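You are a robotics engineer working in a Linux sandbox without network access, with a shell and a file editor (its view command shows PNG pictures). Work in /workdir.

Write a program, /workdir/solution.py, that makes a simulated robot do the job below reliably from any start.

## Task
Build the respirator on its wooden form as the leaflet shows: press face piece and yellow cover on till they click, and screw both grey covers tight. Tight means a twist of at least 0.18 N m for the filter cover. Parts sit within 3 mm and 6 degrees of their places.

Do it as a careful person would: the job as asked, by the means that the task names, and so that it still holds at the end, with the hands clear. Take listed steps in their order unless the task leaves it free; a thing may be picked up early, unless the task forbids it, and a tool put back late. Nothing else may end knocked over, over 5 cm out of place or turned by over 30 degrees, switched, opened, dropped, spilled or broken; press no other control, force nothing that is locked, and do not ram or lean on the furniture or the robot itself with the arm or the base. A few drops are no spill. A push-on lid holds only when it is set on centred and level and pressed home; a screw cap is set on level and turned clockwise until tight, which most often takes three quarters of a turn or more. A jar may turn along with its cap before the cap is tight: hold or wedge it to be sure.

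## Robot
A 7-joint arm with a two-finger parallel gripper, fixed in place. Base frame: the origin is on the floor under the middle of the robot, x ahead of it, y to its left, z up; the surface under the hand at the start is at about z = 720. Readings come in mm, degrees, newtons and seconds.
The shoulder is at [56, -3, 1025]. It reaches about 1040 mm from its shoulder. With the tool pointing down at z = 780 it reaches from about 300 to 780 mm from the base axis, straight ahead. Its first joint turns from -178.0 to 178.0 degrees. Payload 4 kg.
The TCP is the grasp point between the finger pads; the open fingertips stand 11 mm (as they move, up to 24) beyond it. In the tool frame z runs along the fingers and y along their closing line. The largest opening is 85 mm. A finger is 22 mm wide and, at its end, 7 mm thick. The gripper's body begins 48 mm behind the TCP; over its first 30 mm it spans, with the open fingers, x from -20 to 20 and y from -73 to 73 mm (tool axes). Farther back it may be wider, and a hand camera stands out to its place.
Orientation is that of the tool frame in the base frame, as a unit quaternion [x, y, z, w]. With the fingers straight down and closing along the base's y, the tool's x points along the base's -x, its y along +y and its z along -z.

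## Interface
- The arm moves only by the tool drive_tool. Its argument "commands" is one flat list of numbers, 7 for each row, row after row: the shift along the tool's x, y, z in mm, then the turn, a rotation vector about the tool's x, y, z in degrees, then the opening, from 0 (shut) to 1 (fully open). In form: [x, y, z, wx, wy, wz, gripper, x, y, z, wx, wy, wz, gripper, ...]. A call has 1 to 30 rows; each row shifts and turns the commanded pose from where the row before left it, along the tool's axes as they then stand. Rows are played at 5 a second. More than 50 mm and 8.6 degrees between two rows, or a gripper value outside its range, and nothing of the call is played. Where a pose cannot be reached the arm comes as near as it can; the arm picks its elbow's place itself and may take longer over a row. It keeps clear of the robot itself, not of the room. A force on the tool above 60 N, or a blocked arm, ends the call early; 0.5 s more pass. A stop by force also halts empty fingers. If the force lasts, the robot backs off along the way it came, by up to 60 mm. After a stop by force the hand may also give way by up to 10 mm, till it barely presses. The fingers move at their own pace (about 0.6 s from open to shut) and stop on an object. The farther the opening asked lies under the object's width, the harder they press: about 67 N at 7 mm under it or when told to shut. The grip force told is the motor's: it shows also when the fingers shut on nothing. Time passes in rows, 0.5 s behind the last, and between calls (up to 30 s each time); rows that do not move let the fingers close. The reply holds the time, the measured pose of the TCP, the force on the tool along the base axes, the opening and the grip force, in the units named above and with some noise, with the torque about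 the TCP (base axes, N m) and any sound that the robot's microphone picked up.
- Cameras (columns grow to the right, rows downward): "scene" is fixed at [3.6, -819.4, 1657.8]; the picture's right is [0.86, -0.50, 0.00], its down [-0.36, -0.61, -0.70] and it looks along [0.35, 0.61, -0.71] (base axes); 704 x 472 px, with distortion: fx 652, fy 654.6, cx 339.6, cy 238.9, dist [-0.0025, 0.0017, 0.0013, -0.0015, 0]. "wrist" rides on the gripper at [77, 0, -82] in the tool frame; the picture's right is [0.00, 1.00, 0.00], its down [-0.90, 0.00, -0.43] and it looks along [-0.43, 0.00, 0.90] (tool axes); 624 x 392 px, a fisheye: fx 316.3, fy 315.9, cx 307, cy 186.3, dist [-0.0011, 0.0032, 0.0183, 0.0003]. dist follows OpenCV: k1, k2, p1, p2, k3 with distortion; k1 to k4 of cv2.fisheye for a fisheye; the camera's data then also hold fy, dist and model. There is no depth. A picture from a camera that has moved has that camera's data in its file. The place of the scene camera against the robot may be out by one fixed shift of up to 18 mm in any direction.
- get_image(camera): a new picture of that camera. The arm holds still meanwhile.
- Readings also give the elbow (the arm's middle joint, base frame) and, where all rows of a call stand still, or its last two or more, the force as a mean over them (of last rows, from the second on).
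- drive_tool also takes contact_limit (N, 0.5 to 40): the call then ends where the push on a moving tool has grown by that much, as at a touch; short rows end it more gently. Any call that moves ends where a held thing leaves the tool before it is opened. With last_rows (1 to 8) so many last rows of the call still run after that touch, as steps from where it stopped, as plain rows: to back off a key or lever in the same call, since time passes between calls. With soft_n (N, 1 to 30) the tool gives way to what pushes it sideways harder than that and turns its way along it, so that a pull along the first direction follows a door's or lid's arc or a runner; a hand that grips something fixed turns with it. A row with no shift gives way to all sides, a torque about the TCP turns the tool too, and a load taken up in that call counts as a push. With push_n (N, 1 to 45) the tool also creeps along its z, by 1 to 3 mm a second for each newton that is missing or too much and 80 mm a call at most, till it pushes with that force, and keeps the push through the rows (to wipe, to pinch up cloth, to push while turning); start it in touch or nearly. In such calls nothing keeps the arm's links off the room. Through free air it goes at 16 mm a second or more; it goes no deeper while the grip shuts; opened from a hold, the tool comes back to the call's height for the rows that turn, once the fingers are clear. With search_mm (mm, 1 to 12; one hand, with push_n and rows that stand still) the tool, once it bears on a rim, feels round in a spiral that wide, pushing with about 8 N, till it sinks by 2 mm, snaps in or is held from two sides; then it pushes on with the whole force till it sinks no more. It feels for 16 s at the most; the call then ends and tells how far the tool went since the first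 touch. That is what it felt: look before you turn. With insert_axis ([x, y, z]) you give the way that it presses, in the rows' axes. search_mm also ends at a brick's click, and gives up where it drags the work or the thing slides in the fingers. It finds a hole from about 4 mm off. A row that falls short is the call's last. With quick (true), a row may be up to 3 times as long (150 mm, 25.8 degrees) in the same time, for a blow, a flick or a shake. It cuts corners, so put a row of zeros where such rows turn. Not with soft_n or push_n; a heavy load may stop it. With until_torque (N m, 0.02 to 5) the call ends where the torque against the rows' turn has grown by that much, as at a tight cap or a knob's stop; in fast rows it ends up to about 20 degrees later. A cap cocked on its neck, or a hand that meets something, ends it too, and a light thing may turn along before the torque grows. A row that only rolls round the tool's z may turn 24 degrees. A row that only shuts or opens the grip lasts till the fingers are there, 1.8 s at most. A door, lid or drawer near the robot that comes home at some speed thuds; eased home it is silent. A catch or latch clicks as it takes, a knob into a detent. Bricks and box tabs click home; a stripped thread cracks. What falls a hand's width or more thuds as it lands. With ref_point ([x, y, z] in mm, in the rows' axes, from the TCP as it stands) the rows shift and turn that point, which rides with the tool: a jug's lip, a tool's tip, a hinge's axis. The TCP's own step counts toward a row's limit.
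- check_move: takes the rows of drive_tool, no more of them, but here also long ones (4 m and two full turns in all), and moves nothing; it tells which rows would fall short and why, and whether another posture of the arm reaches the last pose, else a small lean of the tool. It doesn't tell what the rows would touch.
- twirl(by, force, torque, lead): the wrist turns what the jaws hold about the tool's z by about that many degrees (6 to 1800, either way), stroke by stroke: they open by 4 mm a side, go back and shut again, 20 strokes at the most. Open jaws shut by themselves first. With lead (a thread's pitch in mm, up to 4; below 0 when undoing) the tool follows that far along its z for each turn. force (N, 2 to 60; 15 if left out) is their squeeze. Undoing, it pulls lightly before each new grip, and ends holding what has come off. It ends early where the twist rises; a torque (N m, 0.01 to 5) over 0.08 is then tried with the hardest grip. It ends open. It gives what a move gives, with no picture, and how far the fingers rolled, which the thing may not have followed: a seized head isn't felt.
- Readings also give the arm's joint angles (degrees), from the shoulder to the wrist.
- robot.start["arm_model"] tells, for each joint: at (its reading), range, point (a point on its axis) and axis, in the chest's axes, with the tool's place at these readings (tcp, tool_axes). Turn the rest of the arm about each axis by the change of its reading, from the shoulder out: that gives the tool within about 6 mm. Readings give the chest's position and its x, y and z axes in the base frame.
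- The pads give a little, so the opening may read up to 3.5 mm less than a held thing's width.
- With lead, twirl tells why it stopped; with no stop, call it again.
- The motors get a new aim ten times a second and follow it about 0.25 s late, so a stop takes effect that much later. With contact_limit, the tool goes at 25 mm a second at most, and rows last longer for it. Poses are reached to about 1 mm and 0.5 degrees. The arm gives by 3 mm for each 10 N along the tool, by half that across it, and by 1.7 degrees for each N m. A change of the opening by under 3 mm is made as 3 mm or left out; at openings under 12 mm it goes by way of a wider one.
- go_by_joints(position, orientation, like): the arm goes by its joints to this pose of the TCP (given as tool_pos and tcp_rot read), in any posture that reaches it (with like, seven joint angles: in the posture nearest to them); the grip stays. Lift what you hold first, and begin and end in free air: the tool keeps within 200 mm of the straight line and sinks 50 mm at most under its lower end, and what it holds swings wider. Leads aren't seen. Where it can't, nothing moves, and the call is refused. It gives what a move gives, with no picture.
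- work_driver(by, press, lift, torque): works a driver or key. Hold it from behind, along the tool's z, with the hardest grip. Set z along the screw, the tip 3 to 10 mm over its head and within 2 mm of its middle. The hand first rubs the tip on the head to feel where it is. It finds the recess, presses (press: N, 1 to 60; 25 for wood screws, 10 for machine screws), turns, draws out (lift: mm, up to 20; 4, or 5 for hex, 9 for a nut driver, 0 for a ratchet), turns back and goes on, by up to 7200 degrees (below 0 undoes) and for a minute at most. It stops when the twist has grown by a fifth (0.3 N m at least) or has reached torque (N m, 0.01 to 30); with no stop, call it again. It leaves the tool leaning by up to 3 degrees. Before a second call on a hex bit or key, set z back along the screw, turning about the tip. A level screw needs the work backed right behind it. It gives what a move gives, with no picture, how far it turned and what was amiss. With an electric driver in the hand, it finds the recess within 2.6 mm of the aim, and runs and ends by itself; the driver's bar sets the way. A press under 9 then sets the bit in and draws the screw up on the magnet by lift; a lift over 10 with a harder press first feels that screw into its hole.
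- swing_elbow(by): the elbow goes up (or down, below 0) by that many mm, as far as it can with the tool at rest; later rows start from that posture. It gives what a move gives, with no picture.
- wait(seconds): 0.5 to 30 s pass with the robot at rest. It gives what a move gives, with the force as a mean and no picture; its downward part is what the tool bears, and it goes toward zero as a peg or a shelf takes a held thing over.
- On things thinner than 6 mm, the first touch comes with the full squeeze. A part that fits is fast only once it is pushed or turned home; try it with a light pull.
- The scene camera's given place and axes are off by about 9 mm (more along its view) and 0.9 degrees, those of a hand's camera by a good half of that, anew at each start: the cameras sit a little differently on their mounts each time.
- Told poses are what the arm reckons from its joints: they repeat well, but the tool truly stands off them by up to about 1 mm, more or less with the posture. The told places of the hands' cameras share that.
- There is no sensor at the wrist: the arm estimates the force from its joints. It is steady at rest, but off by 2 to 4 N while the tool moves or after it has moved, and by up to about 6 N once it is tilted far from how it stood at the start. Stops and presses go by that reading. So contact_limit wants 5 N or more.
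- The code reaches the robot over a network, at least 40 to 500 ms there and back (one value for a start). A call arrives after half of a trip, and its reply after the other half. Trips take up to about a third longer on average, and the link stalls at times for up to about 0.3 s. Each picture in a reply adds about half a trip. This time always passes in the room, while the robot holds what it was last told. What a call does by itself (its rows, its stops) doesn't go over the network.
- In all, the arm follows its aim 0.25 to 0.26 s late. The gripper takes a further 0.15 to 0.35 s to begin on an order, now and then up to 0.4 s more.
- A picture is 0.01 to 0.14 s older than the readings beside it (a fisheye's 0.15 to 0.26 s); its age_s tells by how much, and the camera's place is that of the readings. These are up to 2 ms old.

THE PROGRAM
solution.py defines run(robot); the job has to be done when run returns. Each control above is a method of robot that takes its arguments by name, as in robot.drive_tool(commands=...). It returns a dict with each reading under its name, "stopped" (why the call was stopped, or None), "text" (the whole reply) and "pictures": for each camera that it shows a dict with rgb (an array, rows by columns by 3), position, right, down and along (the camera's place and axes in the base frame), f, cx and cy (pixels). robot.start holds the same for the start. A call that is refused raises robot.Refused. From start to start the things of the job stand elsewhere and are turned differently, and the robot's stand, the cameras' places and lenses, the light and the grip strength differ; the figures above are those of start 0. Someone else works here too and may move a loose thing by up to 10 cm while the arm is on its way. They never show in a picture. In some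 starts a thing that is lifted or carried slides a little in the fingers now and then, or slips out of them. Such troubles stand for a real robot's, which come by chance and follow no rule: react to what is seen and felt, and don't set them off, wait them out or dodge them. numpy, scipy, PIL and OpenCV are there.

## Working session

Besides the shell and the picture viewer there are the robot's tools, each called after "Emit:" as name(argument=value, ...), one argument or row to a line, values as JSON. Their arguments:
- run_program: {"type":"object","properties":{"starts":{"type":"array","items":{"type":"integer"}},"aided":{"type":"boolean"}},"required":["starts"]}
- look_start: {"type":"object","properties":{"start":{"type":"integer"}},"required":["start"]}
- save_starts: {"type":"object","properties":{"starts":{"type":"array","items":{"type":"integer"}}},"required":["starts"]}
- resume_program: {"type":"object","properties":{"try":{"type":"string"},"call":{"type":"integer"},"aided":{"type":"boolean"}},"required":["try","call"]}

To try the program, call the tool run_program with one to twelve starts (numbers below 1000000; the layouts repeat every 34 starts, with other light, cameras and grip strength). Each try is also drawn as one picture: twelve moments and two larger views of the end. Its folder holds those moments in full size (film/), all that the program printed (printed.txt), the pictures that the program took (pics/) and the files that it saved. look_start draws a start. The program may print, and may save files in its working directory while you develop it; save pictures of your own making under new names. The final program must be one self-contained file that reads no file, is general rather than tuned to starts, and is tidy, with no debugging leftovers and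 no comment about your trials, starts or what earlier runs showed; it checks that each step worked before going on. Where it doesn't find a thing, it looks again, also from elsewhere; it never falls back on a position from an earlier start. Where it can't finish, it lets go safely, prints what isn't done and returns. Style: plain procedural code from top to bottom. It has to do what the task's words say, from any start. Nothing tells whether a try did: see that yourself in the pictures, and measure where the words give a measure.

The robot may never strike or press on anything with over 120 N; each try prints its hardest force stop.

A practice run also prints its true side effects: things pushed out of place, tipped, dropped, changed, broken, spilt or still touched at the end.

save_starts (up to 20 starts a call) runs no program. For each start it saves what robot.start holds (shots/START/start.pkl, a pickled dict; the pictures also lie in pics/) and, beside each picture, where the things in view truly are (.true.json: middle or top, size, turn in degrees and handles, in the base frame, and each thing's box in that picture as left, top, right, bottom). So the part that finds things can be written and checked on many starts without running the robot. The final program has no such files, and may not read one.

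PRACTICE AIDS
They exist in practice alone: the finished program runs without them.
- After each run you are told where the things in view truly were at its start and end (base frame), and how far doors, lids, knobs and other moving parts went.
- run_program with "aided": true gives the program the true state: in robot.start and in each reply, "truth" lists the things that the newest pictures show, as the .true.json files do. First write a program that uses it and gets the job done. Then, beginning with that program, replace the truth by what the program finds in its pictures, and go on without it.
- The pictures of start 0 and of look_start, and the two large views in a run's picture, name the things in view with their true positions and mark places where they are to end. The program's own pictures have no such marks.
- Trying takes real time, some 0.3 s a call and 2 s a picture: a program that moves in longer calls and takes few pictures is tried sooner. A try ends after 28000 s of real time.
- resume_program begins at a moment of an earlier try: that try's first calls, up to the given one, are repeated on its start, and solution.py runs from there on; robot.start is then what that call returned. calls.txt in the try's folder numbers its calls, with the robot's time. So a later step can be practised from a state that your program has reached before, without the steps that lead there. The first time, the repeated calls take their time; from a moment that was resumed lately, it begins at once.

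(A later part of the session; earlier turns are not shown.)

```bash
cd /workdir; cat src/p0_head.py src/p1_arm.py src/p2_cam.py
```

```text
"""Build the respirator on its wooden form, in the order of the leaflet.

Lengths are in mm, angles in degrees, places in the base frame. A pose of a part is
[x, y, z of its foot, turn, tilt about x, tilt about y]. The hand's heading is the
direction in which its camera looks across the table.
"""
from contextlib import suppress
from functools import lru_cache
from itertools import combinations, product

import cv2
import numpy as np
from scipy.ndimage import gaussian_filter1d
from scipy.optimize import least_squares
from scipy.spatial.transform import Rotation

TABLE = 720.0
CAMERA_AT = np.array([77.0, 0.0, -82.0])
BOARD_HALF, BOARD_THICK, FORM_TOP = 84.9, 9.8, 43.5
CUP_APART, OUTLET_BACK = 44.0, 52.0
LEAFLET_WIDE, LEAFLET_TALL, LEAFLET_LEAN = 420.0, 265.0, 30.0
NEAR, FAR, WHOLE = 1, -1, 0
UP = np.array([0.0, 0.0, 1.0])

# The steps of the leaflet: a part, and the cup (0, 1) or the outlet (2) where it goes.
STEPS = [("face piece", None), ("valve disc", 0), ("valve disc", 1), ("valve disc", 2),
         ("filter", 0), ("filter", 1), ("grey cover", 0), ("grey cover", 1), ("yellow cover", 2)]

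# Round edges of each part: ahead, left, radius, height, and the half that the camera sees.
RINGS = {
    "valve disc": [(0, 0, 12.5, 1.8, FAR), (0, 0, 12.5, 0.1, NEAR)],
    "seated valve": [(0, 0, 12.5, 1.8, WHOLE), (0, 0, 3.9, 18, WHOLE)],
    "filter": [(0, 0, 24, 21.8, FAR), (0, 0, 23.9, 19.2, NEAR), (0, 0, 24, 0.6, NEAR), (0, 0, 9, 22, WHOLE)],
    "grey cover": [(0, 0, 29.5, 23.7, FAR), (0, 0, 29.5, 0, NEAR), (0, 0, 27.6, 23.7, WHOLE),
                   (0, 0, 19.3, 23.7, WHOLE), (0, 0, 16.6, 23.7, WHOLE), (0, 0, 8.2, 23.7, WHOLE)],
    "yellow cover": [(0, 0, 19.1, 21, FAR), (0, 0, 19.1, 1, NEAR), (0, 0, 17, 21.8, WHOLE)],
    "cup": [(0, 0, 27, 61.3, FAR), (0, 0, 26.8, 42.3, NEAR), (0, 0, 24.7, 61.3, FAR),
            (0, 0, 24.6, 50.7, FAR), (0, 0, 12.9, 47, FAR), (0, 0, 13.9, 50.2, NEAR)],
    "outlet": [(0, 0, 16.3, 53.8, FAR), (0, 0, 13, 47, FAR), (0, 0, 14, 54.6, NEAR),
               (0, 0, 16.5, 46.8, NEAR), (0, 0, 19.3, 43.2, NEAR)],
}
SOCKETS = [("cup", 0, CUP_APART), ("cup", 0, -CUP_APART), ("outlet", -OUTLET_BACK, 0)]
RINGS["face piece"] = [(ahead, left, *ring[2:]) for kind, ahead, left in SOCKETS for ring in RINGS[kind]]

# How each part looks from above at a height: colour, weight, and patches (ahead, left, inner and outer radius).
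PATTERNS = {
    "valve disc": (2, [("orange", 1, [(0, 0, 0, 12.5)]), ("orange", -1, [(0, 0, 15, 24)])]),
    "filter": (22, [("pink", 1, [(0, 0, 9, 24)]), ("pink", -1, [(0, 0, 26, 36)])]),
    "grey cover": (23, [("ribbed", 1, [(0, 0, 0, 29.5)]), ("ribbed", -1, [(0, 0, 33, 43)])]),
    "grey lump": (23, [("dull", 0.9, [(0, 0, 0, 12)]), ("dull", -0.9, [(0, 0, 37, 47)])]),
    "yellow cover": (21, [("yellow", 1, [(0, 0, 0, 19)]), ("yellow", -1, [(0, 0, 21, 31)])]),
    "face piece": (58, [
        ("black", 0.6, [(0, -CUP_APART, 0, 27), (0, CUP_APART, 0, 27), (-OUTLET_BACK, 0, 0, 17), (-12, 0, 0, 18)]),
        ("blue", 0.4, [(32, 0, 0, 18), (-32, -27, 0, 9), (-32, 27, 0, 9)]),
        ("black", -0.4, [(36, 0, 0, 24), (-38, -34, 0, 16), (-38, 34, 0, 16), (0, -84, 0, 12), (0, 84, 0, 12)])]),
}

# The round parts as stacks of tubes (inner and outer radius, lower and upper end), with the height
# of their middle, their colour, and how well their edges must match a picture.
SOLIDS = {
    "valve disc": ([(0, 12.5, 0, 2), (0, 3.9, 2, 18)], 4, "orange", 0.22),
    "filter": ([(9, 24, 0, 2.6), (9, 24, 2.6, 19.4), (9, 24, 19.4, 22)], 11, "pink", 0.4),
    "grey cover": ([(27.6, 29.5, 0, 23.7), (16.6, 19.3, 22.7, 23.7), (0, 8.2, 22.7, 23.7)], 12, "grey", 0.515),
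    "yellow cover": ([(17, 19.1, 0, 21.7), (0, 5, 20.7, 21.7)], 11, "yellow", 0.35),
    "cup": ([(24.7, 27, 42.3, 61.3), (13, 24.7, 42.3, 50.7)], 52, "black", 0.25),
}

# The bare form and the face piece on it as columns: ahead, left, top over the table, radius.
FORM_COLUMNS = [(-20, 0, FORM_TOP, 40), (25, 0, FORM_TOP, 30)]
FACE_COLUMNS = [(-10, 0, 36, 60), (36, 0, 44, 34), (0, 0, 58, 45), (30, 0, 60, 22), (-OUTLET_BACK, 0, 67.6, 19),
                (-25, 68, 32, 10), (-25, -68, 32, 10), (0, CUP_APART, 63, 27), (0, -CUP_APART, 63, 27)]
FACE_COLUMNS += [(26 * np.cos(angle), left + 26 * np.sin(angle), 74.3, 1.3)
                 for left in (CUP_APART, -CUP_APART) for angle in np.radians(np.arange(0, 360, 10))]

# Opening to come with, height of the fingertips over the foot, width held, opening to let go.
GRIPS = {
    "face piece": (58, 52.5, 43.3, 58), "valve disc": (30, 9.5, 7, 18), "filter": (66, 13.5, 47.3, 58),
    "grey cover": (76, 6, 59.3, 74), "yellow cover": (56, 7, 37.9, 52),
}

# Heights of each part's foot over the table: at the rim of its place, set on, and home.
LEVELS = {
    "face piece": (46, 14.5, 13), "valve disc": (63.7, 59.3, 59.3), "filter": (74.3, 63, 63),
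    "grey cover": (74.3, 70.7, 64.3), "yellow cover": (66.8, 60.5, 59),
}

# By how much a light part in the fingers looks out of place against the dark face piece, in the tool frame.
GLARE = {
    "face piece": (0, 0, 0), "valve disc": (-0.75, 0, 0), "filter": (1.3, 0, -1.5),
    "grey cover": (0.8, 0, -1.1), "yellow cover": (1.2, 0, -1.4),
}

# Hue range and least saturation of each colour, against the white of the table.
COLOURS = {
    "wood": (24, 46, 0.22), "orange": (8, 38, 0.55), "yellow": (41, 62, 0.45),
    "pink": (305, 350, 0.3), "blue": (195, 222, 0.25),
}

state = {}


class Unfinished(Exception):
    """The job cannot go on."""


class Setback(Exception):
    """A try at a step went wrong; the step can be begun again."""


def unit(angle):
    return np.array([np.cos(np.radians(angle)), np.sin(np.radians(angle))])


def bearing(vector):
    return np.degrees(np.arctan2(vector[1], vector[0]))


def wrap(angle):
    return (angle + 180) % 360 - 180


def rotation(vector):
    return Rotation.from_rotvec(vector, degrees=True).as_matrix()


def beside(pose, ahead, left):
    """The point on the plan that lies so far ahead and to the left of a pose."""
    return pose[:2] + ahead * unit(pose[3]) + left * unit(pose[3] + 90)


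# ---------------------------------------------------------------- the arm

def tool_axes(heading, lean=0.0):
    """Fingers down; a positive lean swings their tips toward the heading."""
    return rotation([0, 0, heading]) @ rotation([0, -lean, 0]) @ np.diag([-1.0, 1.0, -1.0])


def tip_length(opening):
    """How far the fingertips stand beyond the TCP at an opening."""
    return np.interp(opening, [0, 13, 25, 38, 50, 59, 72, 85], [24, 24.3, 23.9, 22.8, 21, 19, 15.5, 11])


def listen(reply):
    sounds = [line for line in reply["text"].splitlines() if line.startswith("heard")]
    state["heard"] += sounds
    state["popped"] |= any("pop" in line for line in sounds)
    return reply


def heard(*sounds):
    return any(sound in line for line in state["heard"] for sound in sounds)


def note(reply):
    state["reply"] = reply
    state["at"] = np.array(reply["tool_pos"], float)
    state["axes"] = Rotation.from_quat(reply["tcp_rot"]).as_matrix()
    return listen(reply)


def outward(place):
    """The heading at which the wrist is in the middle of its range over a place."""
    return bearing(place[:2] - state["shoulder"][:2]) + 180


def adopt_pose():
    """Take the measured pose as the commanded one, with the wrist's winding."""
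    axes, roll = state["axes"], state["reply"]["joint angles"][6]
    heading = bearing(axes[:, 1]) - 90
    turn = wrap(heading - outward(state["at"]))
    if abs(turn) > 90 and turn * roll < 0:
        turn += 360 * np.sign(roll)
    state["aim"], state["aim_axes"] = state["at"].copy(), axes
    state["heading"] = outward(state["at"]) + turn
    state["lean"] = np.degrees(np.arcsin(axes[:2, 2] @ unit(heading)))


def move(place=None, heading=None, lean=None, opening=None, step=40.0, rest=0, **options):
    """Go in a straight line; the heading is reached the way that the wrist allows."""
    start, axes = state["aim"], state["aim_axes"]
    place = start if place is None else np.array(place, float)
    heading = state["heading"] + (0 if heading is None else wrap(heading - state["heading"]))
    if abs(heading - outward(place)) > 188:
        heading = outward(place) + wrap(heading - outward(place))
    lean = state["lean"] if lean is None else lean
    if opening is not None:
        state["opening"] = opening
    way, turn, tip = place - start, heading - state["heading"], lean - state["lean"]
    askew = Rotation.from_matrix(axes @ tool_axes(state["heading"], state["lean"]).T).as_rotvec(degrees=True)
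    count = int(np.ceil(max(np.linalg.norm(way) / step, (np.hypot(turn, tip) + np.linalg.norm(askew)) / 8, 1)))
    rows, poses, reached = [], [axes], start
    for done in np.arange(1, count + 1) / count:
        plain = tool_axes(state["heading"] + turn * done, state["lean"] + tip * done)
        poses.append(rotation(askew * (1 - done)) @ plain)
        spin = Rotation.from_matrix(poses[-2].T @ poses[-1]).as_rotvec(degrees=True)
        shift = np.round((start + way * done - reached) @ poses[-2], 1)  # the arm takes whole tenths of a mm
        reached = reached + poses[-2] @ shift
        rows.append([*shift, *spin, state["opening"] / 85])
    rows += [[0, 0, 0, 0, 0, 0, state["opening"] / 85]] * rest
    for first in range(0, len(rows), 30):
        commands = [float(value) for row in rows[first:first + 30] for value in row]
        reply = note(state["robot"].drive_tool(commands=commands, **options))
        if reply["stopped"]:
            break
    state.update(aim=reached, aim_axes=poses[-1], heading=heading, lean=lean)
    short = np.linalg.norm(state["at"] - place) > 4 + 0.35 * np.linalg.norm(reply["ft_force"])
    if reply["stopped"] or "push_n" in options:
        if abs(turn) + abs(tip) > 1 or "until_torque" in options:
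            adopt_pose()
        elif "push_n" in options or np.linalg.norm(way) < 0.5:
            state["aim"] = state["at"].copy()
        else:
            state["aim"] = start + way * (way @ (state["at"] - start)) / (way @ way)
    elif short or "out of reach" in reply["text"]:
        adopt_pose()
    return reply


def rise(height, **options):
    return move([*state["aim"][:2], height], **options)


def reachable(place, axes):
    """Whether elbow and wrist stay well within their ranges at a pose of the tool."""
    upper, fore, hand = state["links"]
    way = place - hand * axes[:, 2] - state["shoulder"]
    elbow = np.degrees(np.arccos(np.clip((way @ way - upper ** 2 - fore ** 2) / (2 * upper * fore), -1, 1)))
    slope = bearing([np.hypot(*way[:2]), way[2]]) - bearing(fore * unit(0) + upper * unit(elbow))
    forearm = [*(unit(slope)[0] * unit(bearing(way))), unit(slope)[1]]
    return 26 < elbow < 142 and axes[:, 2] @ forearm > np.cos(np.radians(112))


def measure_arm(start):
    """The place of the shoulder, and the lengths of upper arm, forearm and hand."""
    model = start["arm_model"]
    points = np.array(model["point"]) + start["chest position"]
    state["shoulder"] = np.array([*points[0, :2], points[1, 2]])
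    state["links"] = np.linalg.norm(np.diff([*model["point"][1:6:2], model["tcp"]], axis=0), axis=1)


def unwind(place):
    """Go by the joints into the plain posture, elbow up and camera outward."""
    heading = outward(place)
    try:
        note(state["robot"].go_by_joints(
            position=[float(value) for value in place],
            orientation=Rotation.from_matrix(tool_axes(heading)).as_quat().tolist(),
            like=[float(heading - 180), 20.0, 0.0, 85.0, 0.0, 75.0, 0.0]))
    except state["robot"].Refused:
        move(place, heading, 0)
        return
    state.update(aim=np.array(place, float), aim_axes=tool_axes(heading), heading=heading, lean=0.0)


# ---------------------------------------------------------------- pictures

def make_view(picture):
    """A picture with its colours referred to the white of the table."""
    left, _, right = np.linalg.svd(np.array([picture["right"], picture["down"], picture["along"]], float).T)
    rgb = picture["rgb"].astype(np.float32)
    least = rgb.min(axis=2)
    rgb /= np.median(rgb[least >= np.percentile(least, 88)], axis=0)
    return {**picture, "told_axes": left @ right, "rgb": rgb, "tone": np.sqrt(rgb + 0.01),
            "hsv": cv2.cvtColor(cv2.GaussianBlur(rgb, (0, 0), 0.7), cv2.COLOR_RGB2HSV),
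            "hand": (state["at"], state["axes"], state["reply"]["grip_width"])}


def look(camera="wrist"):
    return make_view(listen(state["robot"].get_image(camera=camera))["pictures"][camera])


def camera_pose(view):
    """The told pose of a camera; for the wrist, with its mounting error taken out."""
    axes = view["told_axes"]
    if view["model"] != "fisheye":
        return np.array(view["position"], float), axes
    place = view["hand"][0] + view["hand"][1] @ CAMERA_AT
    return place + axes @ state["mount"][:3], axes @ rotation(state["mount"][3:])


def project(view, points):
    place, axes = camera_pose(view)
    local = (points - place) @ axes
    across, k = np.hypot(local[..., 0], local[..., 1]) + 1e-9, view["dist"]
    if view["model"] == "fisheye":
        angle = np.arctan2(across, local[..., 2])
        square = angle * angle
        scale = angle * (1 + square * (k[0] + square * (k[1] + square * (k[2] + square * k[3])))) / across
    else:
        scale = 1 / np.maximum(local[..., 2], 1)
    return np.stack([view["cx"] + view["f"] * scale * local[..., 0],
                     view["cy"] + view["fy"] * scale * local[..., 1]], axis=-1)


def sample(image, pixels, method=cv2.INTER_LINEAR):
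    pixels = pixels.astype(np.float32)
    return cv2.remap(image, pixels[..., 0], pixels[..., 1], method)


def open_part(view):
    """Where the picture shows the room and not the fingers."""
    if "open" not in view:
        view["open"] = np.zeros(view["rgb"].shape[:2], np.float32)
        view["open"][4:-4, 4:-4] = 1
        if view["model"] == "fisheye":
            place, axes, opening = view["hand"]
            tip, inner = tip_length(opening), opening / 2
            for side in (-1, 1):
                for shape in ([(inner - 1, tip), (inner + 8, tip), (inner - 1, -25), (inner + 8, -25)],
                              [(inner + 5, tip - 12), (inner + 16, tip - 12), (inner, -30), (inner + 22, -30)]):
                    corners = np.array([[x, side * y, z] for y, z in shape for x in (-11.5, 11.5)])
                    hull = cv2.convexHull(project(view, place + corners @ axes.T).astype(np.int32))
                    cv2.fillConvexPoly(view["open"], hull, 0)
            knuckles = int(project(view, place + axes @ [15, inner, tip - 34])[1])
            columns = np.abs(np.arange(view["open"].shape[1]) - view["cx"]) > 2.4 * inner
            view["open"][knuckles:, columns] = 0
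    return view["open"]


def coloured(view, colour):
    hue, saturation, value = cv2.split(view["hsv"])
    if colour == "ribbed":
        window = cv2.getStructuringElement(cv2.MORPH_ELLIPSE, (9, 9))
        streaked = cv2.erode(value, window) < 0.68 * cv2.dilate(value, window)
        mask = (saturation * value < 0.1) & (value < 0.74) & streaked
    elif colour == "grey":
        mask = (saturation * value < 0.1) & (value > 0.25) & (value < 0.74)
    elif colour == "dull":
        mask = (saturation * value < 0.08) & (value > 0.15) & (value < 0.6)
    elif colour == "black":
        mask = (value < 0.5) & (saturation * value < 0.07)
    elif colour == "bright":
        mask = saturation * value > 0.14
    elif colour == "white":
        mask = (saturation < 0.16) & (value > 0.62)
    else:
        low, high, least = COLOURS[colour]
        mask = (hue > low) & (hue < high) & (saturation > least) & (value > 0.08)
    return mask.astype(np.float32)


def plan_grid(centre, half, pitch, height):
    steps = np.arange(-half, half + 1e-6, pitch)
    x, y = np.meshgrid(centre[0] + steps, centre[1] + steps)
    return np.stack([x, y, np.full_like(x, height)], axis=-1)


def share(plan, seen, shape):
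    """For each place, the share of a shape laid there that has a colour, and that is seen."""
    shape = shape.astype(np.float32) / shape.sum()
    cover = cv2.filter2D(seen, -1, shape, borderType=cv2.BORDER_CONSTANT)
    return cv2.filter2D(plan * seen, -1, shape, borderType=cv2.BORDER_CONSTANT) / np.maximum(cover, 0.05), cover


def spot_form(view):
    """Score and rough pose of the wooden square that is best seen in a picture."""
    grid = plan_grid([450, 0], 800, 5, TABLE + BOARD_THICK)
    pixels = project(view, grid)
    wood, seen = sample(coloured(view, "wood"), pixels), sample(open_part(view), pixels)
    local, best = plan_grid([0, 0], 165, 5, 0)[..., :2], (0.0, None)
    for turn in range(0, 90, 5):
        reach = np.maximum(np.abs(local @ unit(turn)), np.abs(local @ unit(turn + 90)))
        inside, cover = share(wood, seen, reach < BOARD_HALF)
        around, cover_around = share(wood, seen, (reach > BOARD_HALF) & (reach < BOARD_HALF + 30))
        score = (inside - 1.5 * around) * (cover > 0.7) * (cover_around > 0.6)
        if score.max() > best[0]:
            x, y, _ = grid.reshape(-1, 3)[score.argmax()]
            best = (score.max(), np.array([x, y, TABLE, turn, 0, 0]))
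    return best
```

```bash
cd /workdir; cat src/p3_fit.py src/p4_survey.py src/p5_find.py
```

```text
# ---------------------------------------------------------------- fitting outlines to edges

def pose_axes(pose):
    return rotation([pose[4], pose[5], 0]) @ rotation([0, 0, pose[3]])


def as_pose(foot, axes):
    tilt = Rotation.align_vectors(axes[:, 2], UP)[0]
    return np.array([*foot, bearing(tilt.inv().apply(axes[:, 0])), *tilt.as_rotvec(degrees=True)[:2]])


def outline(kind, eye):
    """Points on the edges of a thing and their outward normals, for an eye in its own frame."""
    points, normals = [], []
    if kind == "board":
        for side in range(0, 360, 90):
            normal = np.array([*unit(side), 0])
            height = 0 if eye @ normal > BOARD_HALF else BOARD_THICK
            for along in np.linspace(-78, 78, 40):
                points.append(BOARD_HALF * normal + [*(along * unit(side + 90)), height])
                normals.append(normal)
    elif kind == "form":
        cos, sin = unit(np.arange(0, 360, 4))
        points = np.stack([56.2 * cos - 1.7, 37.6 * sin * (1 - 0.39 * cos), np.full_like(cos, FORM_TOP)], axis=1)
        normals = np.cross(np.roll(points, -1, axis=0) - np.roll(points, 1, axis=0), [0, 0, 1])
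    elif kind == "squeezed valve":
        cos, sin = unit(np.arange(-60, 61, 4))
        points = np.concatenate([np.stack([12.5 * cos, 10.2 * sin, 0 * cos + z], axis=1) for z in (0, 2)])
        normals = points * [10.2 ** 2, 12.5 ** 2, 0]
    else:
        for ahead, left, radius, height, side in RINGS[kind]:
            for angle in np.linspace(0, 360, int(30 + 1.5 * radius), endpoint=False):
                normal = np.array([*unit(angle), 0])
                point = radius * normal + [ahead, left, height]
                if side * (normal @ (eye - point)) >= 0:
                    points.append(point)
                    normals.append(normal)
    return np.array(points), np.array(normals) / np.linalg.norm(normals, axis=1, keepdims=True)


def find_edges(view, kind, pose, reach, slack):
    """Match an outline to a picture: shift it by up to reach pixels, then each point by up to slack."""
    axes = pose_axes(pose)
    points, normals = outline(kind, (camera_pose(view)[0] - pose[:3]) @ axes)
    pixels = project(view, pose[:3] + points @ axes.T)
    along = project(view, pose[:3] + (points + 0.1 * np.cross(normals, [0, 0, 1])) @ axes.T) - pixels
    along /= np.linalg.norm(along, axis=1, keepdims=True)
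    across = along[:, ::-1] * [-1, 1]
    seen = sample(open_part(view), pixels[None])[0] > 0.9
    steps = np.arange(-reach - slack - 2, reach + slack + 2.01, 0.25)
    lines = pixels[:, None] + steps[:, None] * across[:, None]
    profile = sum(sample(view["tone"], lines + k * along[:, None], cv2.INTER_CUBIC) for k in (-1, 0, 1)) / 3
    slope = 4 * gaussian_filter1d(profile, 2.5, axis=1, order=1)
    strength = np.linalg.norm(slope + 1.0 * (slope - slope.mean(axis=2, keepdims=True)), axis=2) * seen[:, None]
    shifts = plan_grid([0, 0], reach, 0.5, 0)[..., :2].reshape(-1, 2)
    offsets = shifts[np.linalg.norm(shifts, axis=1) <= reach] @ across.T
    each = np.arange(len(points))
    votes = np.sqrt(strength)[each, np.rint((offsets - steps[0]) * 4).astype(int)].sum(axis=1)
    window = np.abs(steps - offsets[votes.argmax()][:, None]) <= slack
    best = np.clip((strength * window).argmax(axis=1), 1, len(steps) - 2)
    before, peak, after = (strength[each, best + k] for k in (-1, 0, 1))
    offset = steps[best] + 0.125 * np.clip((before - after) / (before - 2 * peak + after - 1e-9), -1, 1)
    weight = np.clip(peak / 0.06, 0, 1) * (peak >= before) * (peak >= after) * (peak > 0.008)
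    return {"view": view, "points": points, "pixels": pixels + offset[:, None] * across,
            "across": across, "weight": weight, "seen": seen}


def misfit(edges, pose):
    pixels = project(edges["view"], pose[:3] + edges["points"] @ pose_axes(pose).T)
    return ((pixels - edges["pixels"]) * edges["across"]).sum(axis=1)


def fit(views, kind, guess, freedom, reach=10, with_mount=False):
    """Refine a pose from pictures, and tell what share of the outline lies on edges.

    freedom holds, row by row, the changes of pose that are to be expected. If
    with_mount is set, the wrist camera's mounting error is refined along with the pose.
    """
    freedom, count = np.array(freedom, float), len(freedom)
    mount_spread = np.array([5, 5, 8, 0.6, 0.6, 0.6])
    values = np.concatenate([np.zeros(count), state["mount"] / mount_spread if with_mount else []])

    def apply(values):
        if with_mount:
            state["mount"] = values[count:] * mount_spread
        return guess + values[:count] @ freedom

    def errors(values):
        pose = apply(values)
        scaled = np.concatenate([misfit(edges, pose) * edges["weight"] for edges in found]) / spread
        return np.concatenate([np.sign(scaled) * np.sqrt(np.log1p(scaled ** 2)), values])

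    for shift, slack in ((reach, max(2, reach / 4)), (min(reach, 3), 2), (1, 1.5), (0.5, 1.25)):
        found = [find_edges(view, kind, apply(values), shift, slack) for view in views]
        spread = max(0.5, shift / 3)
        values = least_squares(errors, values, max_nfev=25).x
    pose = apply(values)
    hits = sum(((np.abs(misfit(edges, pose)) < 0.9) * (edges["weight"] > 0.3)).sum() for edges in found)
    return pose, hits / max(sum(edges["seen"].sum() for edges in found), 20)


def on_table(turning=False):
    return [[20, 0, 0, 0, 0, 0], [0, 20, 0, 0, 0, 0]] + turning * [[0, 0, 0, 10, 0, 0]]


# ---------------------------------------------------------------- getting to know the table

def by_leaflet(points):
    """How far points lie behind the leaflet's face, beyond its side edges, and above the table."""
    pose = state["leaflet"]
    offsets, height = points[..., :2] - pose[:2], points[..., 2] - TABLE
    return (offsets @ unit(pose[3]) - height * np.tan(np.radians(LEAFLET_LEAN)),
            np.abs(offsets @ unit(pose[3] + 90)) - pose[4], height)


def by_form(points):
    """How far points lie ahead and to the left of the form."""
    return [(points[..., :2] - state["form"][:2]) @ unit(state["form"][3] + turn) for turn in (0, 90)]


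def from_ends(points):
    """How far points are from the ends of the table, where walls may stand."""
    left = by_form(points)[1]
    return np.minimum(state["table"][1] + left, state["table"][2] - left)


def in_the_open(place):
    """The nearest place at which the upright hand is free to turn without touching the leaflet or a wall."""
    if "table" in state:
        inward = -np.sign(by_form(place)[1]) * np.array([*unit(state["form"][3] + 90), 0])
        place = place + max(125 - from_ends(place), 0) * inward
    if state["leaflet"] is not None:
        place = place - max(by_leaflet(place + 80 * UP)[0] + 135, 0) * np.array([*unit(state["leaflet"][3]), 0])
    return place


def viewpoint(place, height, heading):
    """Where the hand stands to have its camera over a place, or as near to that as the arm reaches."""
    axes = tool_axes(heading)
    target = in_the_open(np.array([*(place - (axes @ CAMERA_AT)[:2]), height]))
    for _ in range(60):
        if reachable(target, axes):
            break
        away = target[:2] - state["shoulder"][:2]
        target[:2] += 8 * np.sign(450 - np.linalg.norm(away)) * away / np.linalg.norm(away)
    return target


def look_from(place, height, heading):
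    move(viewpoint(place, height, heading), heading, 0, rest=1)
    return look()


def find_form(start):
    """Rough pose of the form: from the first pictures, else from a sweep over the table."""
    score, form = max((spot_form(make_view(picture)) for picture in start["pictures"].values()), key=lambda f: f[0])
    directions = [20, 45, -10, -35]
    for _ in range(len(directions) + 1):
        place = form[:2] if score > 0.55 else state["shoulder"][:2] + 480 * unit(directions.pop(0))
        heading = outward(place)
        if "unwound" not in state:
            state["unwound"] = True
            unwind(np.array([*(state["shoulder"][:2] - 430 * unit(heading)), TABLE + 300]))
        score, form = spot_form(look_from(place - 70 * unit(heading), TABLE + 290, heading))
        if score > 0.7 and np.linalg.norm(form[:2] - place) < 120:
            return form
        if score <= 0.55:
            score, form = spot_form(look("scene"))
        if score <= 0.55 and not directions:
            break
    raise Unfinished("the wooden form was not found")


def calibrate(form):
    """Look at the form from several sides, for its pose and the camera's mounting error; give the pictures."""
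    views = []
    for turn, height, aside in ((0, 250, 0), (-90, 150, 0), (0, 120, -100), (0, 120, 100), (90, 150, 0)):
        heading = outward(form) + turn
        place = form[:2] - 0.25 * (height + 80) * unit(heading) + aside * unit(heading + 90)
        views.append(look_from(place, TABLE + height, heading))
    form, _ = fit(views[:1], "board", form, on_table(True), reach=16)
    form, _ = fit(views, "board", form, on_table(True), reach=24, with_mount=True)
    form, quality = fit(views, "board", form, on_table(True), reach=4, with_mount=True)
    if quality < 0.6:
        raise Unfinished("the wooden form was not seen clearly")
    ways = [form + [0, 0, 0, turn, 0, 0] for turn in range(0, 360, 90)]
    matches = [sum(find_edges(view, "form", way, 1, 1)["weight"].sum() for view in views) for way in ways]
    state["form"] = ways[np.argmax(matches)]
    return views


def sight_lines(view, pixels):
    place, axes = camera_pose(view)
    lens = np.array([[view["f"], 0, view["cx"]], [0, view["fy"], view["cy"]], [0, 0, 1]])
    flat = cv2.fisheye.undistortPoints(np.array(pixels).reshape(-1, 1, 2), lens, np.array(view["dist"]))[:, 0]
    ways = np.column_stack([flat, np.ones(len(flat))]) @ axes.T
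    return place, ways / np.linalg.norm(ways, axis=1, keepdims=True)


def triangulate(one, other):
    """The points in space of the marks that two wrist pictures have in common."""
    marks = [cv2.SIFT_create(contrastThreshold=0.02).detectAndCompute(
        np.clip(230 * view["tone"].mean(axis=2), 0, 255).astype(np.uint8), open_part(view).astype(np.uint8))
        for view in (one, other)]
    pairs = [best for best, second in cv2.BFMatcher().knnMatch(marks[0][1], marks[1][1], k=2)
             if best.distance < 0.8 * second.distance]
    if not pairs:
        return np.zeros((0, 3))
    start, ways = sight_lines(one, [marks[0][0][pair.queryIdx].pt for pair in pairs])
    end, other_ways = sight_lines(other, [marks[1][0][pair.trainIdx].pt for pair in pairs])
    normals = np.cross(ways, other_ways)
    sines = np.linalg.norm(normals, axis=1) + 1e-9
    depths = (np.cross(end - start, other_ways) * normals).sum(axis=1) / sines ** 2
    meet = (np.abs(normals @ (end - start)) < 1.5 * sines) & (depths > 100) & (sines > 0.07)
    return (start + depths[:, None] * ways)[meet]


def find_leaflet(rows):
    """The middle of the leaflet's lower edge, the way that it leans, and its half width."""
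    points = np.concatenate([triangulate(*pair) for row in rows for pair in zip(row, row[1:])])
    points = points[(points[:, 2] > TABLE + 30) & (points[:, 2] < TABLE + LEAFLET_TALL)]
    face, pose = points[:0], None
    for turn in range(360):
        feet = points[:, :2] @ unit(turn) - (points[:, 2] - TABLE) * np.tan(np.radians(LEAFLET_LEAN))
        together = np.abs(feet - feet[:, None]) < 4
        if len(feet) and together.sum(axis=1).max() > len(face):
            chosen = together[together.sum(axis=1).argmax()]
            face, pose = points[chosen], np.array([*(feet[chosen].mean() * unit(turn)), TABLE, turn])
    if len(face) < 25:
        return None
    right, left = np.sort(face[:, :2] @ unit(pose[3] + 90))[[1, -2]]
    pose[:2] = beside(pose, 0, (left + right) / 2)
    return np.array([*pose, max(LEAFLET_WIDE - (left - right) / 2, (left - right) / 2 + 5)])


# ---------------------------------------------------------------- finding parts

def in_sight(view, points):
    """Which points of a grid are in the picture, with neither fingers nor leaflet in front."""
    eye, shown = camera_pose(view)[0], sample(open_part(view), project(view, points))
    if state["leaflet"] is None:
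        return shown
    depth, eye_depth = by_leaflet(points)[0], by_leaflet(eye)[0]
    _, aside, height = by_leaflet(points + (depth / (depth - eye_depth + 1e-9))[..., None] * (eye - points))
    hidden = (depth * eye_depth < 0) & (aside < 0) & (height < LEAFLET_TALL)
    return shown * ~hidden


def patch_shape(patches, turn, pitch):
    half = pitch * np.ceil(max(np.hypot(ahead, left) + outer for ahead, left, _, outer in patches) / pitch)
    local, shape = plan_grid([0, 0], half, pitch, 0)[..., :2], False
    for ahead, left, inner, outer in patches:
        distance = np.linalg.norm(local - ahead * unit(turn) - left * unit(turn + 90), axis=-1)
        shape = shape | ((distance >= inner) & (distance < outer))
    return shape


def colour_plans(views, colours, grid):
    """How much of each colour the pictures show on a grid, steep views counting most, and what is seen."""
    plans, seen = dict.fromkeys(colours, 0), 0
    for view in views:
        eye, pixels = camera_pose(view)[0], project(view, grid)
        steep = (eye[2] - grid[..., 2]) / np.linalg.norm(grid - eye, axis=-1)
        weight = in_sight(view, grid) * (steep ** 4).astype(np.float32)
        plans = {colour: plan + weight * sample(coloured(view, colour), pixels) for colour, plan in plans.items()}
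        seen = seen + weight
    return {colour: plan / (seen + 1e-6) for colour, plan in plans.items()}, (seen > 0.03).astype(np.float32)


def spot(views, kind, centre, half, foot=TABLE):
    """Scores and rough poses of what looks like a part in some pictures, the best first."""
    height, pattern = PATTERNS[kind]
    pitch, turns = (4.0, range(0, 360, 10)) if kind == "face piece" else (2.5, [0])
    grid = plan_grid(centre, half, pitch, foot + height)
    plans, seen = colour_plans(views, [colour for colour, _, _ in pattern], grid)
    scores = []
    for turn in turns:
        shares = [share(plans[colour], seen, patch_shape(patches, turn, pitch)) for colour, _, patches in pattern]
        scores.append(sum(part[1] * found for part, (found, _) in zip(pattern, shares)) * (shares[0][1] > 0.75))
    score, turn = np.max(scores, axis=0), np.array(turns)[np.argmax(scores, axis=0)]
    peaks = (score == cv2.dilate(score, np.ones((15, 15)))) & (score > 0.3)
    found = [(value, np.array([*point[:2], foot, angle, 0, 0]))
             for value, point, angle in zip(score[peaks], grid[peaks], turn[peaks])]
    return sorted(found, key=lambda each: -each[0])


def find_parts(views, kind, centre, half):
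    """Poses of the parts of a kind that stand on the table around a place."""
    poses = []
    for score, pose in spot(views, kind, centre, half)[:8]:
        showing = [view for view in views if in_sight(view, pose[None, None, :3] + [0, 0, 10]).all()]
        nearest = sorted(showing, key=lambda view: np.linalg.norm(camera_pose(view)[0] - pose[:3]))[:2]
        if score < 0.42 or not nearest:
            continue
        sight = camera_pose(nearest[0])[0] - pose[:3] - PATTERNS[kind][0] * UP
        nearer, reach = np.array([*(sight / sight[2]), 0, 0, 0]), np.ceil(4 * nearest[0]["f"] / np.linalg.norm(sight))
        turns = (-10, -6, -2, 2, 6, 10) if kind == "face piece" else (0,)
        freedom = on_table(len(turns) > 1) + [nearer]
        pose, quality = max((fit(nearest, kind, pose + [0, 0, 0, turn, 0, 0], freedom, reach) for turn in turns),
                            key=lambda each: each[1])
        pose -= (pose[2] - TABLE) * nearer
        if score * quality > 0.33 and all(np.linalg.norm(pose[:2] - other[:2]) > 15 for other in poses):
            poses.append(pose)
    return poses


def bare_table(views):
    """A grid around the form, and for each point how much bare table some pictures show around it."""
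    grid = plan_grid(state["form"], 650, 5, TABLE + 10)
    plans, seen = colour_plans(views, ["white"], grid)
    return grid, 5 * cv2.distanceTransform(((plans["white"] > 0.6) * seen).astype(np.uint8), cv2.DIST_L2, 5)


def note_table(views):
    """Widen what is known of the table: how far it reaches toward the robot, to the right and to the left."""
    grid, room = bare_table(views)
    ahead, left = by_form(grid)
    labels = cv2.connectedComponents(((room > 20) & (ahead < BOARD_HALF)).astype(np.uint8))[1]
    top = np.isin(labels, labels[np.hypot(ahead, left) < 170]) & (labels > 0)
    reaches = [way[top].max(initial=BOARD_HALF) + 20 for way in (-ahead, -left, left)]
    state["table"] = np.maximum(state.get("table", 0), reaches)


def note_room(views):
    """Note the spots within easy reach, with the room that each of them has."""
    grid, room = bare_table(views)
    span = np.linalg.norm(grid[..., :2] - state["shoulder"][:2], axis=-1)
    usable = (span > 340) & (span < 640) & (by_leaflet(grid)[0] < -70) & (from_ends(grid) > 170)
    state["room"] = np.column_stack([grid[usable][:, :2], room[usable]])


def survey(sweep):
    """Pictures of the table on both sides of the form; they also tell where the leaflet stands."""
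    form, rows = state["form"], []
    ahead, stops = ((-20, (380, 290, 200)), (-130, (450, 300, 150)), (70, (500, 400, 100)))[sweep % 3]
    rise(TABLE + 300)
    for side in (-1, 1):
        rows.append([look_from(beside(form, ahead, side * left), TABLE + 300, form[3] - side * 90)
                     for left in stops[::-side]])
    note_table(rows[0] + rows[1])
    if state["leaflet"] is None:
        state["leaflet"] = find_leaflet(rows)
    return rows[0] + rows[1] + [look_from(beside(form, 100, 0), TABLE + 300, form[3] + 180)]


def take_stock():
    """Find the leaflet, the loose parts and the free room."""
    for sweep in range(3):
        views = survey(sweep)
        if state["leaflet"] is not None:
            state["parts"] = {kind: find_parts(views, kind, state["form"], 600) for kind in GRIPS}
            return note_room(views)
    raise Unfinished("the leaflet was not found")
```

```bash
cd /workdir; cat src/p5b_lie.py src/p7_build.py
```

```text
# ---------------------------------------------------------------- finding how a fallen part lies

@lru_cache(maxsize=None)
def solid_outline(kind, slant):
    """Points and tangents on the edges of a small part, seen from so many degrees off its axis toward its x."""
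    tubes, middle = SOLIDS[kind][:2]
    eye = np.array([unit(slant)[1], 0, unit(slant)[0]])
    rings = sorted({(radius, height) for tube in tubes for radius in tube[:2] if radius for height in tube[2:]})
    edges = [[*(radius * unit(angle)), height, *unit(angle + 90), 0] for radius, height in rings
             for angle in np.linspace(0, 360, int(12 + 1.2 * radius), endpoint=False)]
    edges += [[0, side * outer, height, 0, 0, 1] for _, outer, low, high in tubes for side in (-1, 1)
              for height in np.arange(low + 1, high, 3 / eye[0].clip(0.01)) if eye[0] > 0.2]
    points, tangents = np.hsplit(np.array(edges), 2)
    rays = points[:, None] + np.arange(0.5, 70, 0.5)[:, None] * eye
    radius, height = np.linalg.norm(rays[..., :2], axis=-1), rays[..., 2]
    grille = [(0, tubes[0][0], *tubes[-1][2:])] if "cover" in kind else []
    hidden = np.any([(radius > 1.01 * inner) & (radius < outer - 0.1) & (height > low + 0.1) & (height < high - 0.1)
                     for inner, outer, low, high in tubes + grille], axis=(0, 2))
    return points[~hidden] - middle * UP, tangents[~hidden]


def edge_field(view, colour, blur):
    """The direction, as a doubled angle, and the certainty of the edges in and around a colour."""
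    def directions(image, faint):
        smooth = cv2.GaussianBlur(image, (0, 0), 0.7)
        slope = np.atleast_3d(cv2.Sobel(smooth, -1, 1, 0) + 1j * cv2.Sobel(smooth, -1, 0, 1)) / 8
        return (slope ** 2).sum(axis=2) / ((np.abs(slope) ** 2).sum(axis=2) + faint ** 2)

    mask = coloured(view, colour)
    field = directions(view["tone"], 0.02) * cv2.dilate(mask, np.ones((5, 5)))
    if colour != "grey":
        field = (field + directions(mask, 0.15)) / 2
    field *= open_part(view)
    return cv2.GaussianBlur(np.dstack([field.real, field.imag]).astype(np.float32), (0, 0), blur)


def best_middle(views, fields, kind, middles, axis):
    """Of many middles, that at which a part with a given axis matches best: score, middle, axis."""
    centre, scores = middles.mean(axis=0), 0
    for view, field in zip(views, fields):
        eye = camera_pose(view)[0] - centre
        aside = np.cross(axis, eye) + 1e-6
        frame = np.array([np.cross(aside, axis), aside, axis])
        frame /= np.linalg.norm(frame, axis=1, keepdims=True)
        points, tangents = solid_outline(kind, 2 * round(bearing([axis @ eye, np.linalg.norm(aside)]) / 2))
        pixels = project(view, centre + np.array([points, points + tangents]) @ frame)
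        along = (pixels[1] - pixels[0]) @ [1, 1j]
        wanted = -along ** 2 / (np.abs(along) * np.abs(along).max() + 1e-9)
        shifts = project(view, middles)
        found = sample(field, pixels[0] + (shifts - shifts[len(shifts) // 2])[:, None])
        agreement = found[..., 0] @ wanted.real + found[..., 1] @ wanted.imag
        scores = scores + agreement / np.sqrt(100 * np.abs(wanted).sum())
    return scores.max() / len(views), middles[scores.argmax()], axis


def lattice(halves, step):
    return np.stack(np.meshgrid(*[np.arange(-half, half + 0.01, step) for half in halves]), axis=-1).reshape(-1, 3)


def middles_near(kind, guess, axis):
    """Where the middle of a part with a given axis may be: off the form, it has to rest on the table."""
    tubes, height = SOLIDS[kind][:2]
    half = 3 * round(3 + tubes[0][1] / 4.5)
    if kind == "cup" or on_board(guess, 30):
        return guess[:3] + height * UP + lattice((half - 3, half - 3, 24), 3)
    resting = max(outer * np.hypot(*axis[:2]) + (height - end) * axis[2] for _, outer, *ends in tubes for end in ends)
    return np.array([*guess[:2], TABLE + resting + 6]) + lattice((half, half, 6), 3)


def how_it_lies(views, kind, guess):
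    """The pose of a small part that may lie any way up near a place, and how well it matches."""
    def sphere(count):
        heights = np.linspace(1, -1, count)
        axes = np.column_stack([*(np.sqrt(1 - heights ** 2) * unit(137.508 * np.arange(count))), heights])
        return axes[heights >= {"valve disc": -0.75, "filter": -0.05, "cup": 0.6}.get(kind, -1)]

    _, height, colour, least = SOLIDS[kind]
    rough, sharp = ([edge_field(view, colour, blur) for view in views] for blur in (1.8, 0.8))
    found = [best_middle(views, rough, kind, middles_near(kind, guess, axis), axis) for axis in sphere(200)]
    found = [best_middle(views, sharp, kind, middle + lattice((3, 3, 3), 1), other)
             for _, middle, axis in sorted(found, key=lambda each: -each[0])[:10]
             for other in sphere(1500) if abs(other @ axis) > np.cos(np.radians(12))]
    score, middle, axis = max(found, key=lambda each: each[0])
    tilt = Rotation.align_vectors(axis, UP)[0].as_rotvec(degrees=True)
    return np.array([*(middle - height * axis), 0, *tilt[:2]]), score / least


def on_the_table(place, margin):
    depth, aside, _ = by_leaflet(place[:3])
    within = np.linalg.norm(place[:2] - state["shoulder"][:2]) < 900 and (depth < 0 or aside > 0)
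    return within and min(from_ends(place) - 25, state["table"][0] + by_form(place)[0]) > margin


def suspects(views, kind, place, half):
    """Rough poses of what looks like a part at any height, other than those known, the likeliest first."""
    known = [pose[:2] for pose in state["parts"][kind]]
    known += [socket_pose(socket)[:2] for built, socket in state["built"] if built == kind]
    found = [each for foot in range(-8, 80, 12) for each in spot(views, kind, place, half, TABLE + foot)]
    if kind == "grey cover":
        found += [each for foot in (0, 16) for each in spot(views, "grey lump", place, half, TABLE + foot)]
    poses = []
    for _, pose in sorted(found, key=lambda each: np.linalg.norm(each[1][:2] - place[:2]) / 2000 - each[0]):
        if on_the_table(pose, 20) and (pose[2] < TABLE + 35 or on_board(pose, 30)):
            if all(np.linalg.norm(pose[:2] - other) > 22 for other in known):
                known.append(pose[:2])
                poses.append(pose)
    return poses


def look_around(kind, pose):
    """Three close pictures of a place, from sides that show it well and lie far apart."""
    def worth(chosen):
        turns, shown, sights = (np.array(each) for each in zip(*chosen))
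        distances = np.linalg.norm(sights, axis=1, keepdims=True)
        spread = np.linalg.norm(sights / distances - np.roll(sights / distances, 1, axis=0), axis=1)
        return np.prod(shown + 0.05) * np.sqrt(spread + 0.05).sum() / distances.sum() / (1 + np.abs(turns).max() / 2000)

    height = max(TABLE + (160 if kind == "face piece" else 125), pose[2] + 75)
    rise(height)
    now, stands, distance = look(), [], 0.6 * (height + 70 - pose[2])
    patch = plan_grid(pose, 60 if kind == "face piece" else 30, 10, pose[2] + 10)
    for turn in range(-165, 166, 15):
        heading = outward(pose) + turn
        hand = viewpoint(pose[:2] - distance * unit(heading), height, heading), tool_axes(heading), now["hand"][2]
        view = {**now, "hand": hand, "told_axes": hand[1] @ now["hand"][1].T @ now["told_axes"]}
        stands.append((turn, in_sight(view, patch).mean(), camera_pose(view)[0] - pose[:3]))
    headings = [outward(pose) + turn for turn, _, _ in max(combinations(stands, 3), key=worth)]
    return [look_from(pose[:2] - distance * unit(heading), height, heading)
            for heading in headings[::1 if state["heading"] < outward(state["aim"]) else -1]]


def how_face_lies(views, guess):
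    """The pose of a face piece that may lie askew near a place, found by its cups, and how well it matches."""
    found = [each for foot in range(-8, 60, 8) for each in spot(views, "face piece", guess, 130, TABLE + foot)]
    score, guess = max(found, key=lambda each: each[0], default=(0, guess))
    cups, matches = zip(*[how_it_lies(views, "cup", np.array([*beside(guess, 0, left), guess[2] + 8]))
                          for left in (CUP_APART, -CUP_APART)])
    ups = np.array([pose_axes(cup)[:, 2] for cup in cups])
    left, right = np.array(cups)[:, :3] + SOLIDS["cup"][1] * ups
    if score < 0.5 or abs(np.linalg.norm(left - right) - 2 * CUP_APART) > 5:
        return guess, 0
    axes = Rotation.align_vectors([left - right, ups.sum(axis=0)], np.eye(3)[1:])[0].as_matrix()
    pose = as_pose((left + right) / 2 - SOLIDS["cup"][1] * axes[:, 2], axes)
    return fit(views, "face piece", pose, np.diag([3, 3, 3, 3, 4, 4]), reach=3)[0], min(matches)


def is_stray(kind, pose):
    """Whether a part that is seen lies on the table and is none of those known."""
    built = any(np.linalg.norm(pose[:3] - home_pose(*step)[:3]) < 4 for step in state["built"] if step[0] == kind)
    loose = any(np.linalg.norm(pose[:2] - other[:2]) < 10 for other in state["parts"][kind])
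    return on_the_table(pose, 10) and not built and not loose


def examine(kind, guess):
    """The pose of the part at a suspect place, or None if there is none, and the pictures taken."""
    views = look_around(kind, guess)
    pose, match = how_face_lies(views, guess) if kind == "face piece" else how_it_lies(views, kind, guess)
    return (pose if match > 1 and is_stray(kind, pose) else None), views


def locate(kind, place):
    """Search for a part that has got away, first near a place, then all over the table."""
    tried = []
    for sweep in range(-1, 3):
        if sweep < 0:
            rise(TABLE + 280)
            headings = outward(place) + np.array([-90, 0, 90])
            wide = [look_from(place[:2] - 60 * unit(heading), TABLE + 280, heading) for heading in headings]
        else:
            wide = survey(sweep)
        note_room(wide)
        found = suspects(wide, kind, place, 260 if sweep < 0 else 800)
        for guess in [pose for pose in found if all(np.linalg.norm(pose[:2] - other) > 15 for other in tried)][:4]:
            pose, views = examine(kind, guess)
            if pose is not None:
                return pose, views
            tried.append(guess[:2])
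        for pose in find_parts(wide, kind, place, 260 if sweep < 0 else 800):
            if is_stray(kind, pose) and not on_board(pose, 20):
                return pose, wide
    raise Unfinished(f"a {kind} is missing")


# ---------------------------------------------------------------- building

def socket_pose(socket):
    """The pose of a cup or of the outlet; without a socket, that of the face piece's place on the form."""
    if socket is None:
        return np.array([*beside(state["form"], 1.8, 0), TABLE + LEVELS["face piece"][2], *state["form"][3:]])
    return state["sockets"][socket].copy()


def home_pose(kind, socket):
    pose = socket_pose(socket)
    pose[2] = TABLE + LEVELS[kind][2]
    return pose


def note_sockets(face, sockets):
    for socket in sockets:
        place = beside(face, *SOCKETS[socket][1:])
        state["sockets"][socket] = np.array([*place, TABLE + LEVELS["face piece"][2], face[3], 0, 0])


def refine_socket(views, socket):
    """Take the mean of where a cup or the outlet is known to be and where some close pictures show it."""
    pose, quality = fit(views, SOCKETS[socket][0], socket_pose(socket), on_table(), reach=5)
    if quality > 0.4:
        state["sockets"][socket] = (socket_pose(socket) + pose) / 2


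def go_home():
    """Rise over the form and take the plain posture."""
    place = np.array([*beside(state["form"], -40, 0), TABLE + 200])
    if state["aim"][2] < TABLE + 160:
        rise(TABLE + 160)
    travel(place, outward(place), 0)
    unwind(place)


def bring_over(kind, socket):
    """Carry the held part low over the table, then up and over its place."""
    target, pose, turn = socket_pose(socket), held_pose(), state["form"][3]
    high = TABLE + (62 if kind == "face piece" else 102)
    away = pose[:2] - state["form"][:2]
    gate = 175 if kind == "face piece" else 150
    if np.linalg.norm(away) > gate + 20:
        carry([*pose[:2], TABLE + 45], step=15)
        carry([*(state["form"][:2] + gate * unit(bearing(away))), TABLE + 45], turn)
    carry([*held_pose()[:2], high], step=15)
    carry([*target[:2], high], turn)


def enters(place, rim):
    """Dip the held part just under a rim, and tell whether the hand followed freely."""
    lags = []
    for height in (rim + 1.5, rim - 2.2):
        carry([*place, TABLE + height], step=2, rest=2)
        lags.append(state["at"][2] - state["aim"][2])
    return lags[1] - lags[0] < 0.95


def lower(kind, socket):
    """Let the held part down on its place; if it stays on the rim, lift it and try on along a spiral."""
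    target, (rim, set_on, _), jams = socket_pose(socket), LEVELS[kind], 0
    if carry([*target[:2], TABLE + rim + 5], step=5, contact_limit=7)["stopped"] and held_pose()[2] > TABLE + rim + 7:
        return False
    for probe in range(30):
        place = beside(target, *(0.45 * np.sqrt(probe + 1) * (probe > 0) * unit(42.5 + 137.5 * probe)))
        if probe:
            carry([*held_pose()[:2], TABLE + rim + 3], step=5)
        if enters(place, rim):
            carry([*place, TABLE + set_on - 4], step=2, contact_limit=7)
            if held_pose()[2] < TABLE + set_on + (0.9 if kind == "valve disc" else 1.5):
                return True
            jams += 1
            if jams == 4:
                break
    return False


def press():
    """Press down, harder each time, until it clicks; then take the load off."""
    for force in (22, 33, 45):
        if not heard("snap", "click"):
            move(rest=10, push_n=force)
    for _ in range(8):
        if not heard("snap", "click") and state["reply"]["ft_force"][2] < 52:
            move(state["aim"] - UP, rest=2)
    move(rest=12, push_n=2)
    return heard("snap", "click")


def press_face():
    """Press the face piece home again, with the shut fingers between its cups."""
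    face = state["face"]
    heading = min((face[3] - 90, face[3] + 90), key=lambda heading: abs(wrap(heading - outward(face))))
    rise(max(state["aim"][2], TABLE + 150))
    travel(np.array([*face[:2], TABLE + 150]), heading, 0, opening=0)
    rise(TABLE + 125)
    rise(TABLE + 65, step=4, contact_limit=9)
    if state["at"][2] - tip_length(0) > TABLE + 66:
        raise Setback("the fingers met something on the way down to the face piece")
    state["heard"].clear()
    press()
    state["popped"] = False
    rise(TABLE + 150, step=15)
    move(opening=85)


def twirl(by, **options):
    """Turn the cover between the fingers; give how far they rolled."""
    reply = note(state["robot"].twirl(by=by, force=25, lead=3 * np.sign(by).item(), **options))
    adopt_pose()
    state["opening"] = reply["grip_width"]
    return abs(reply["fingers rolled"])


def feel_cover():
    """Shut the fingers, and tell whether a grey cover is between them."""
    return abs(move(opening=0, rest=4)["grip_width"] - GRIPS["grey cover"][2]) < 2.5


def screw(socket):
    """Turn a cover that stands on its cup until it is tight, and feel that it holds the twist."""
    state.pop("held")
    move(opening=GRIPS["grey cover"][3], rest=3)
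    pose = socket_pose(socket)
    pose[2] = TABLE + LEVELS["grey cover"][1]
    move(grip_place("grey cover", pose, 0, 0), lean=0, step=5, contact_limit=9)
    rolled = twist = 0
    while twist < 0.36 and rolled < 1800:
        rolled += max(twirl(900, torque=0.3), 100)
        if not feel_cover():
            raise Setback("the grey cover has come off its cup")
        slack = state["reply"]["ft_torque"][2]
        for _ in range(12):
            twist = move(heading=state["heading"] - 0.6, rest=2)["ft_torque"][2] - slack
            if twist >= 0.36:
                break
        move(opening=GRIPS["grey cover"][3], rest=3)
    back_off(35)
    return twist >= 0.36 and not heard("crack")


def unscrew(socket, foot):
    """Take a cover, with its foot at about a given height, off its cup again."""
    pose = home_pose("grey cover", socket)
    pose[2] = np.clip(foot, pose[2], pose[2] + 12)
    place = grip_place("grey cover", pose, 0, 0)
    travel(place + 40 * UP, state["heading"], 0, opening=GRIPS["grey cover"][0])
    move(place, step=4, contact_limit=9)
    if feel_cover():
        twirl(-1100)
    if feel_cover():
        state["width"] = state["reply"]["grip_width"]
        hold("grey cover", np.array([*(state["at"] + pose[:3] - place), 0, 0, 0]))


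def inspect(kind, socket):
    """The pose of a part at its place, from two pictures, and whether it is home there."""
    target, turn, views = home_pose(kind, socket), state["form"][3], []
    if kind == "face piece":
        height, stands, freedom = 135, [(-25, CUP_APART), (-25, -CUP_APART)], np.diag([3, 3, 2, 2, 2, 2])
    else:
        height, stands, freedom = 122, [(0, 0), (-55, 0)], np.diag([3, 3, 2, 0, 4, 4])[[0, 1, 2, 4, 5]]
    rise(TABLE + height)
    for ahead, left in stands:
        move([*beside(target, ahead, left), TABLE + height], turn + 180, 0, 85, rest=1)
        views.append(look())
    pose, quality = fit(views, "seated valve" if kind == "valve disc" else kind, target, freedom, reach=10)
    offset = pose - target
    near = np.linalg.norm(offset[:2]) < 2.5 and abs(offset[2] - 0.8) < 2.6 and np.linalg.norm(offset[3:]) < 5
    if kind == "valve disc":
        refine_socket(views, socket)
    return pose, quality > 0.4 and near


def put_on(kind, socket, wary):
    """Put the held part on its place, make it fast and check that it is home."""
    bring_over(kind, socket)
    view = look()
    if check_hold(view) > (2 if kind == "valve disc" else 4) and wary:
        raise Setback(f"the {kind} has moved in the fingers")
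    if kind == "valve disc":
        face, quality = fit([view], "face piece", state["face"], on_table(True), reach=5)
        if quality > 0.5:
            note_sockets(face, [socket])
    state["heard"].clear()
    if not lower(kind, socket):
        raise Setback(f"the {kind} did not sink into its place")
    if kind in ("face piece", "yellow cover") and not press():
        raise Setback(f"the {kind} did not click")
    fast = True
    if kind == "grey cover":
        fast = screw(socket)
    else:
        release(GRIPS[kind][3])
    pose, home = inspect(kind, socket)
    if not (home and fast):
        if kind == "grey cover":
            unscrew(socket, pose[2])
        raise Setback(f"the {kind} is not home")
    if kind == "face piece":
        state["face"] = np.array([*pose[:2], TABLE + LEVELS[kind][2], pose[3], 0, 0])
        note_sockets(state["face"], range(3))


def build(kind, socket):
    """Do one step of the leaflet, beginning it anew when something goes wrong."""
    loose = state["parts"][kind]
    loose.sort(key=lambda pose: -np.linalg.norm(pose[:2] - state["form"][:2]))
    needed = [part for part, _ in STEPS[len(state["built"]):]].count(kind)
    pose = loose.pop() if loose else None
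    for attempt in range(7):
        try:
            pose = recover(kind) if pose is None else pose
            go_home()
            take(kind, pose)
            put_on(kind, socket, wary=attempt < 3)
            state["built"].append((kind, socket))
            return
        except Setback as trouble:
            print(f"Beginning again with the {kind}: {trouble}.")
            pose = loose.pop() if len(loose) >= needed and "held" not in state else None
    raise Unfinished(f"the {kind} could not be put on")


def run(robot):
    state.clear()
    state.update(robot=robot, opening=85.0, heard=[], popped=False, mount=np.zeros(6))
    state.update(leaflet=None, sockets={}, parts={}, built=[])
    note(robot.start)
    measure_arm(robot.start)
    adopt_pose()
    try:
        note_table(calibrate(find_form(robot.start)))
        take_stock()
        for kind, socket in STEPS:
            build(kind, socket)
            if state["popped"]:
                press_face()
        go_home()
        print("The respirator is built.")
    except (Unfinished, Setback, robot.Refused) as trouble:
        left = [kind for kind, _ in STEPS[len(state["built"]):]]
        print(f"Stopped: {trouble}. Not put on: {', '.join(left) or 'nothing'}.")
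        if state["parts"] and left:
            with suppress(robot.Refused):
                let_go(left[0])
```

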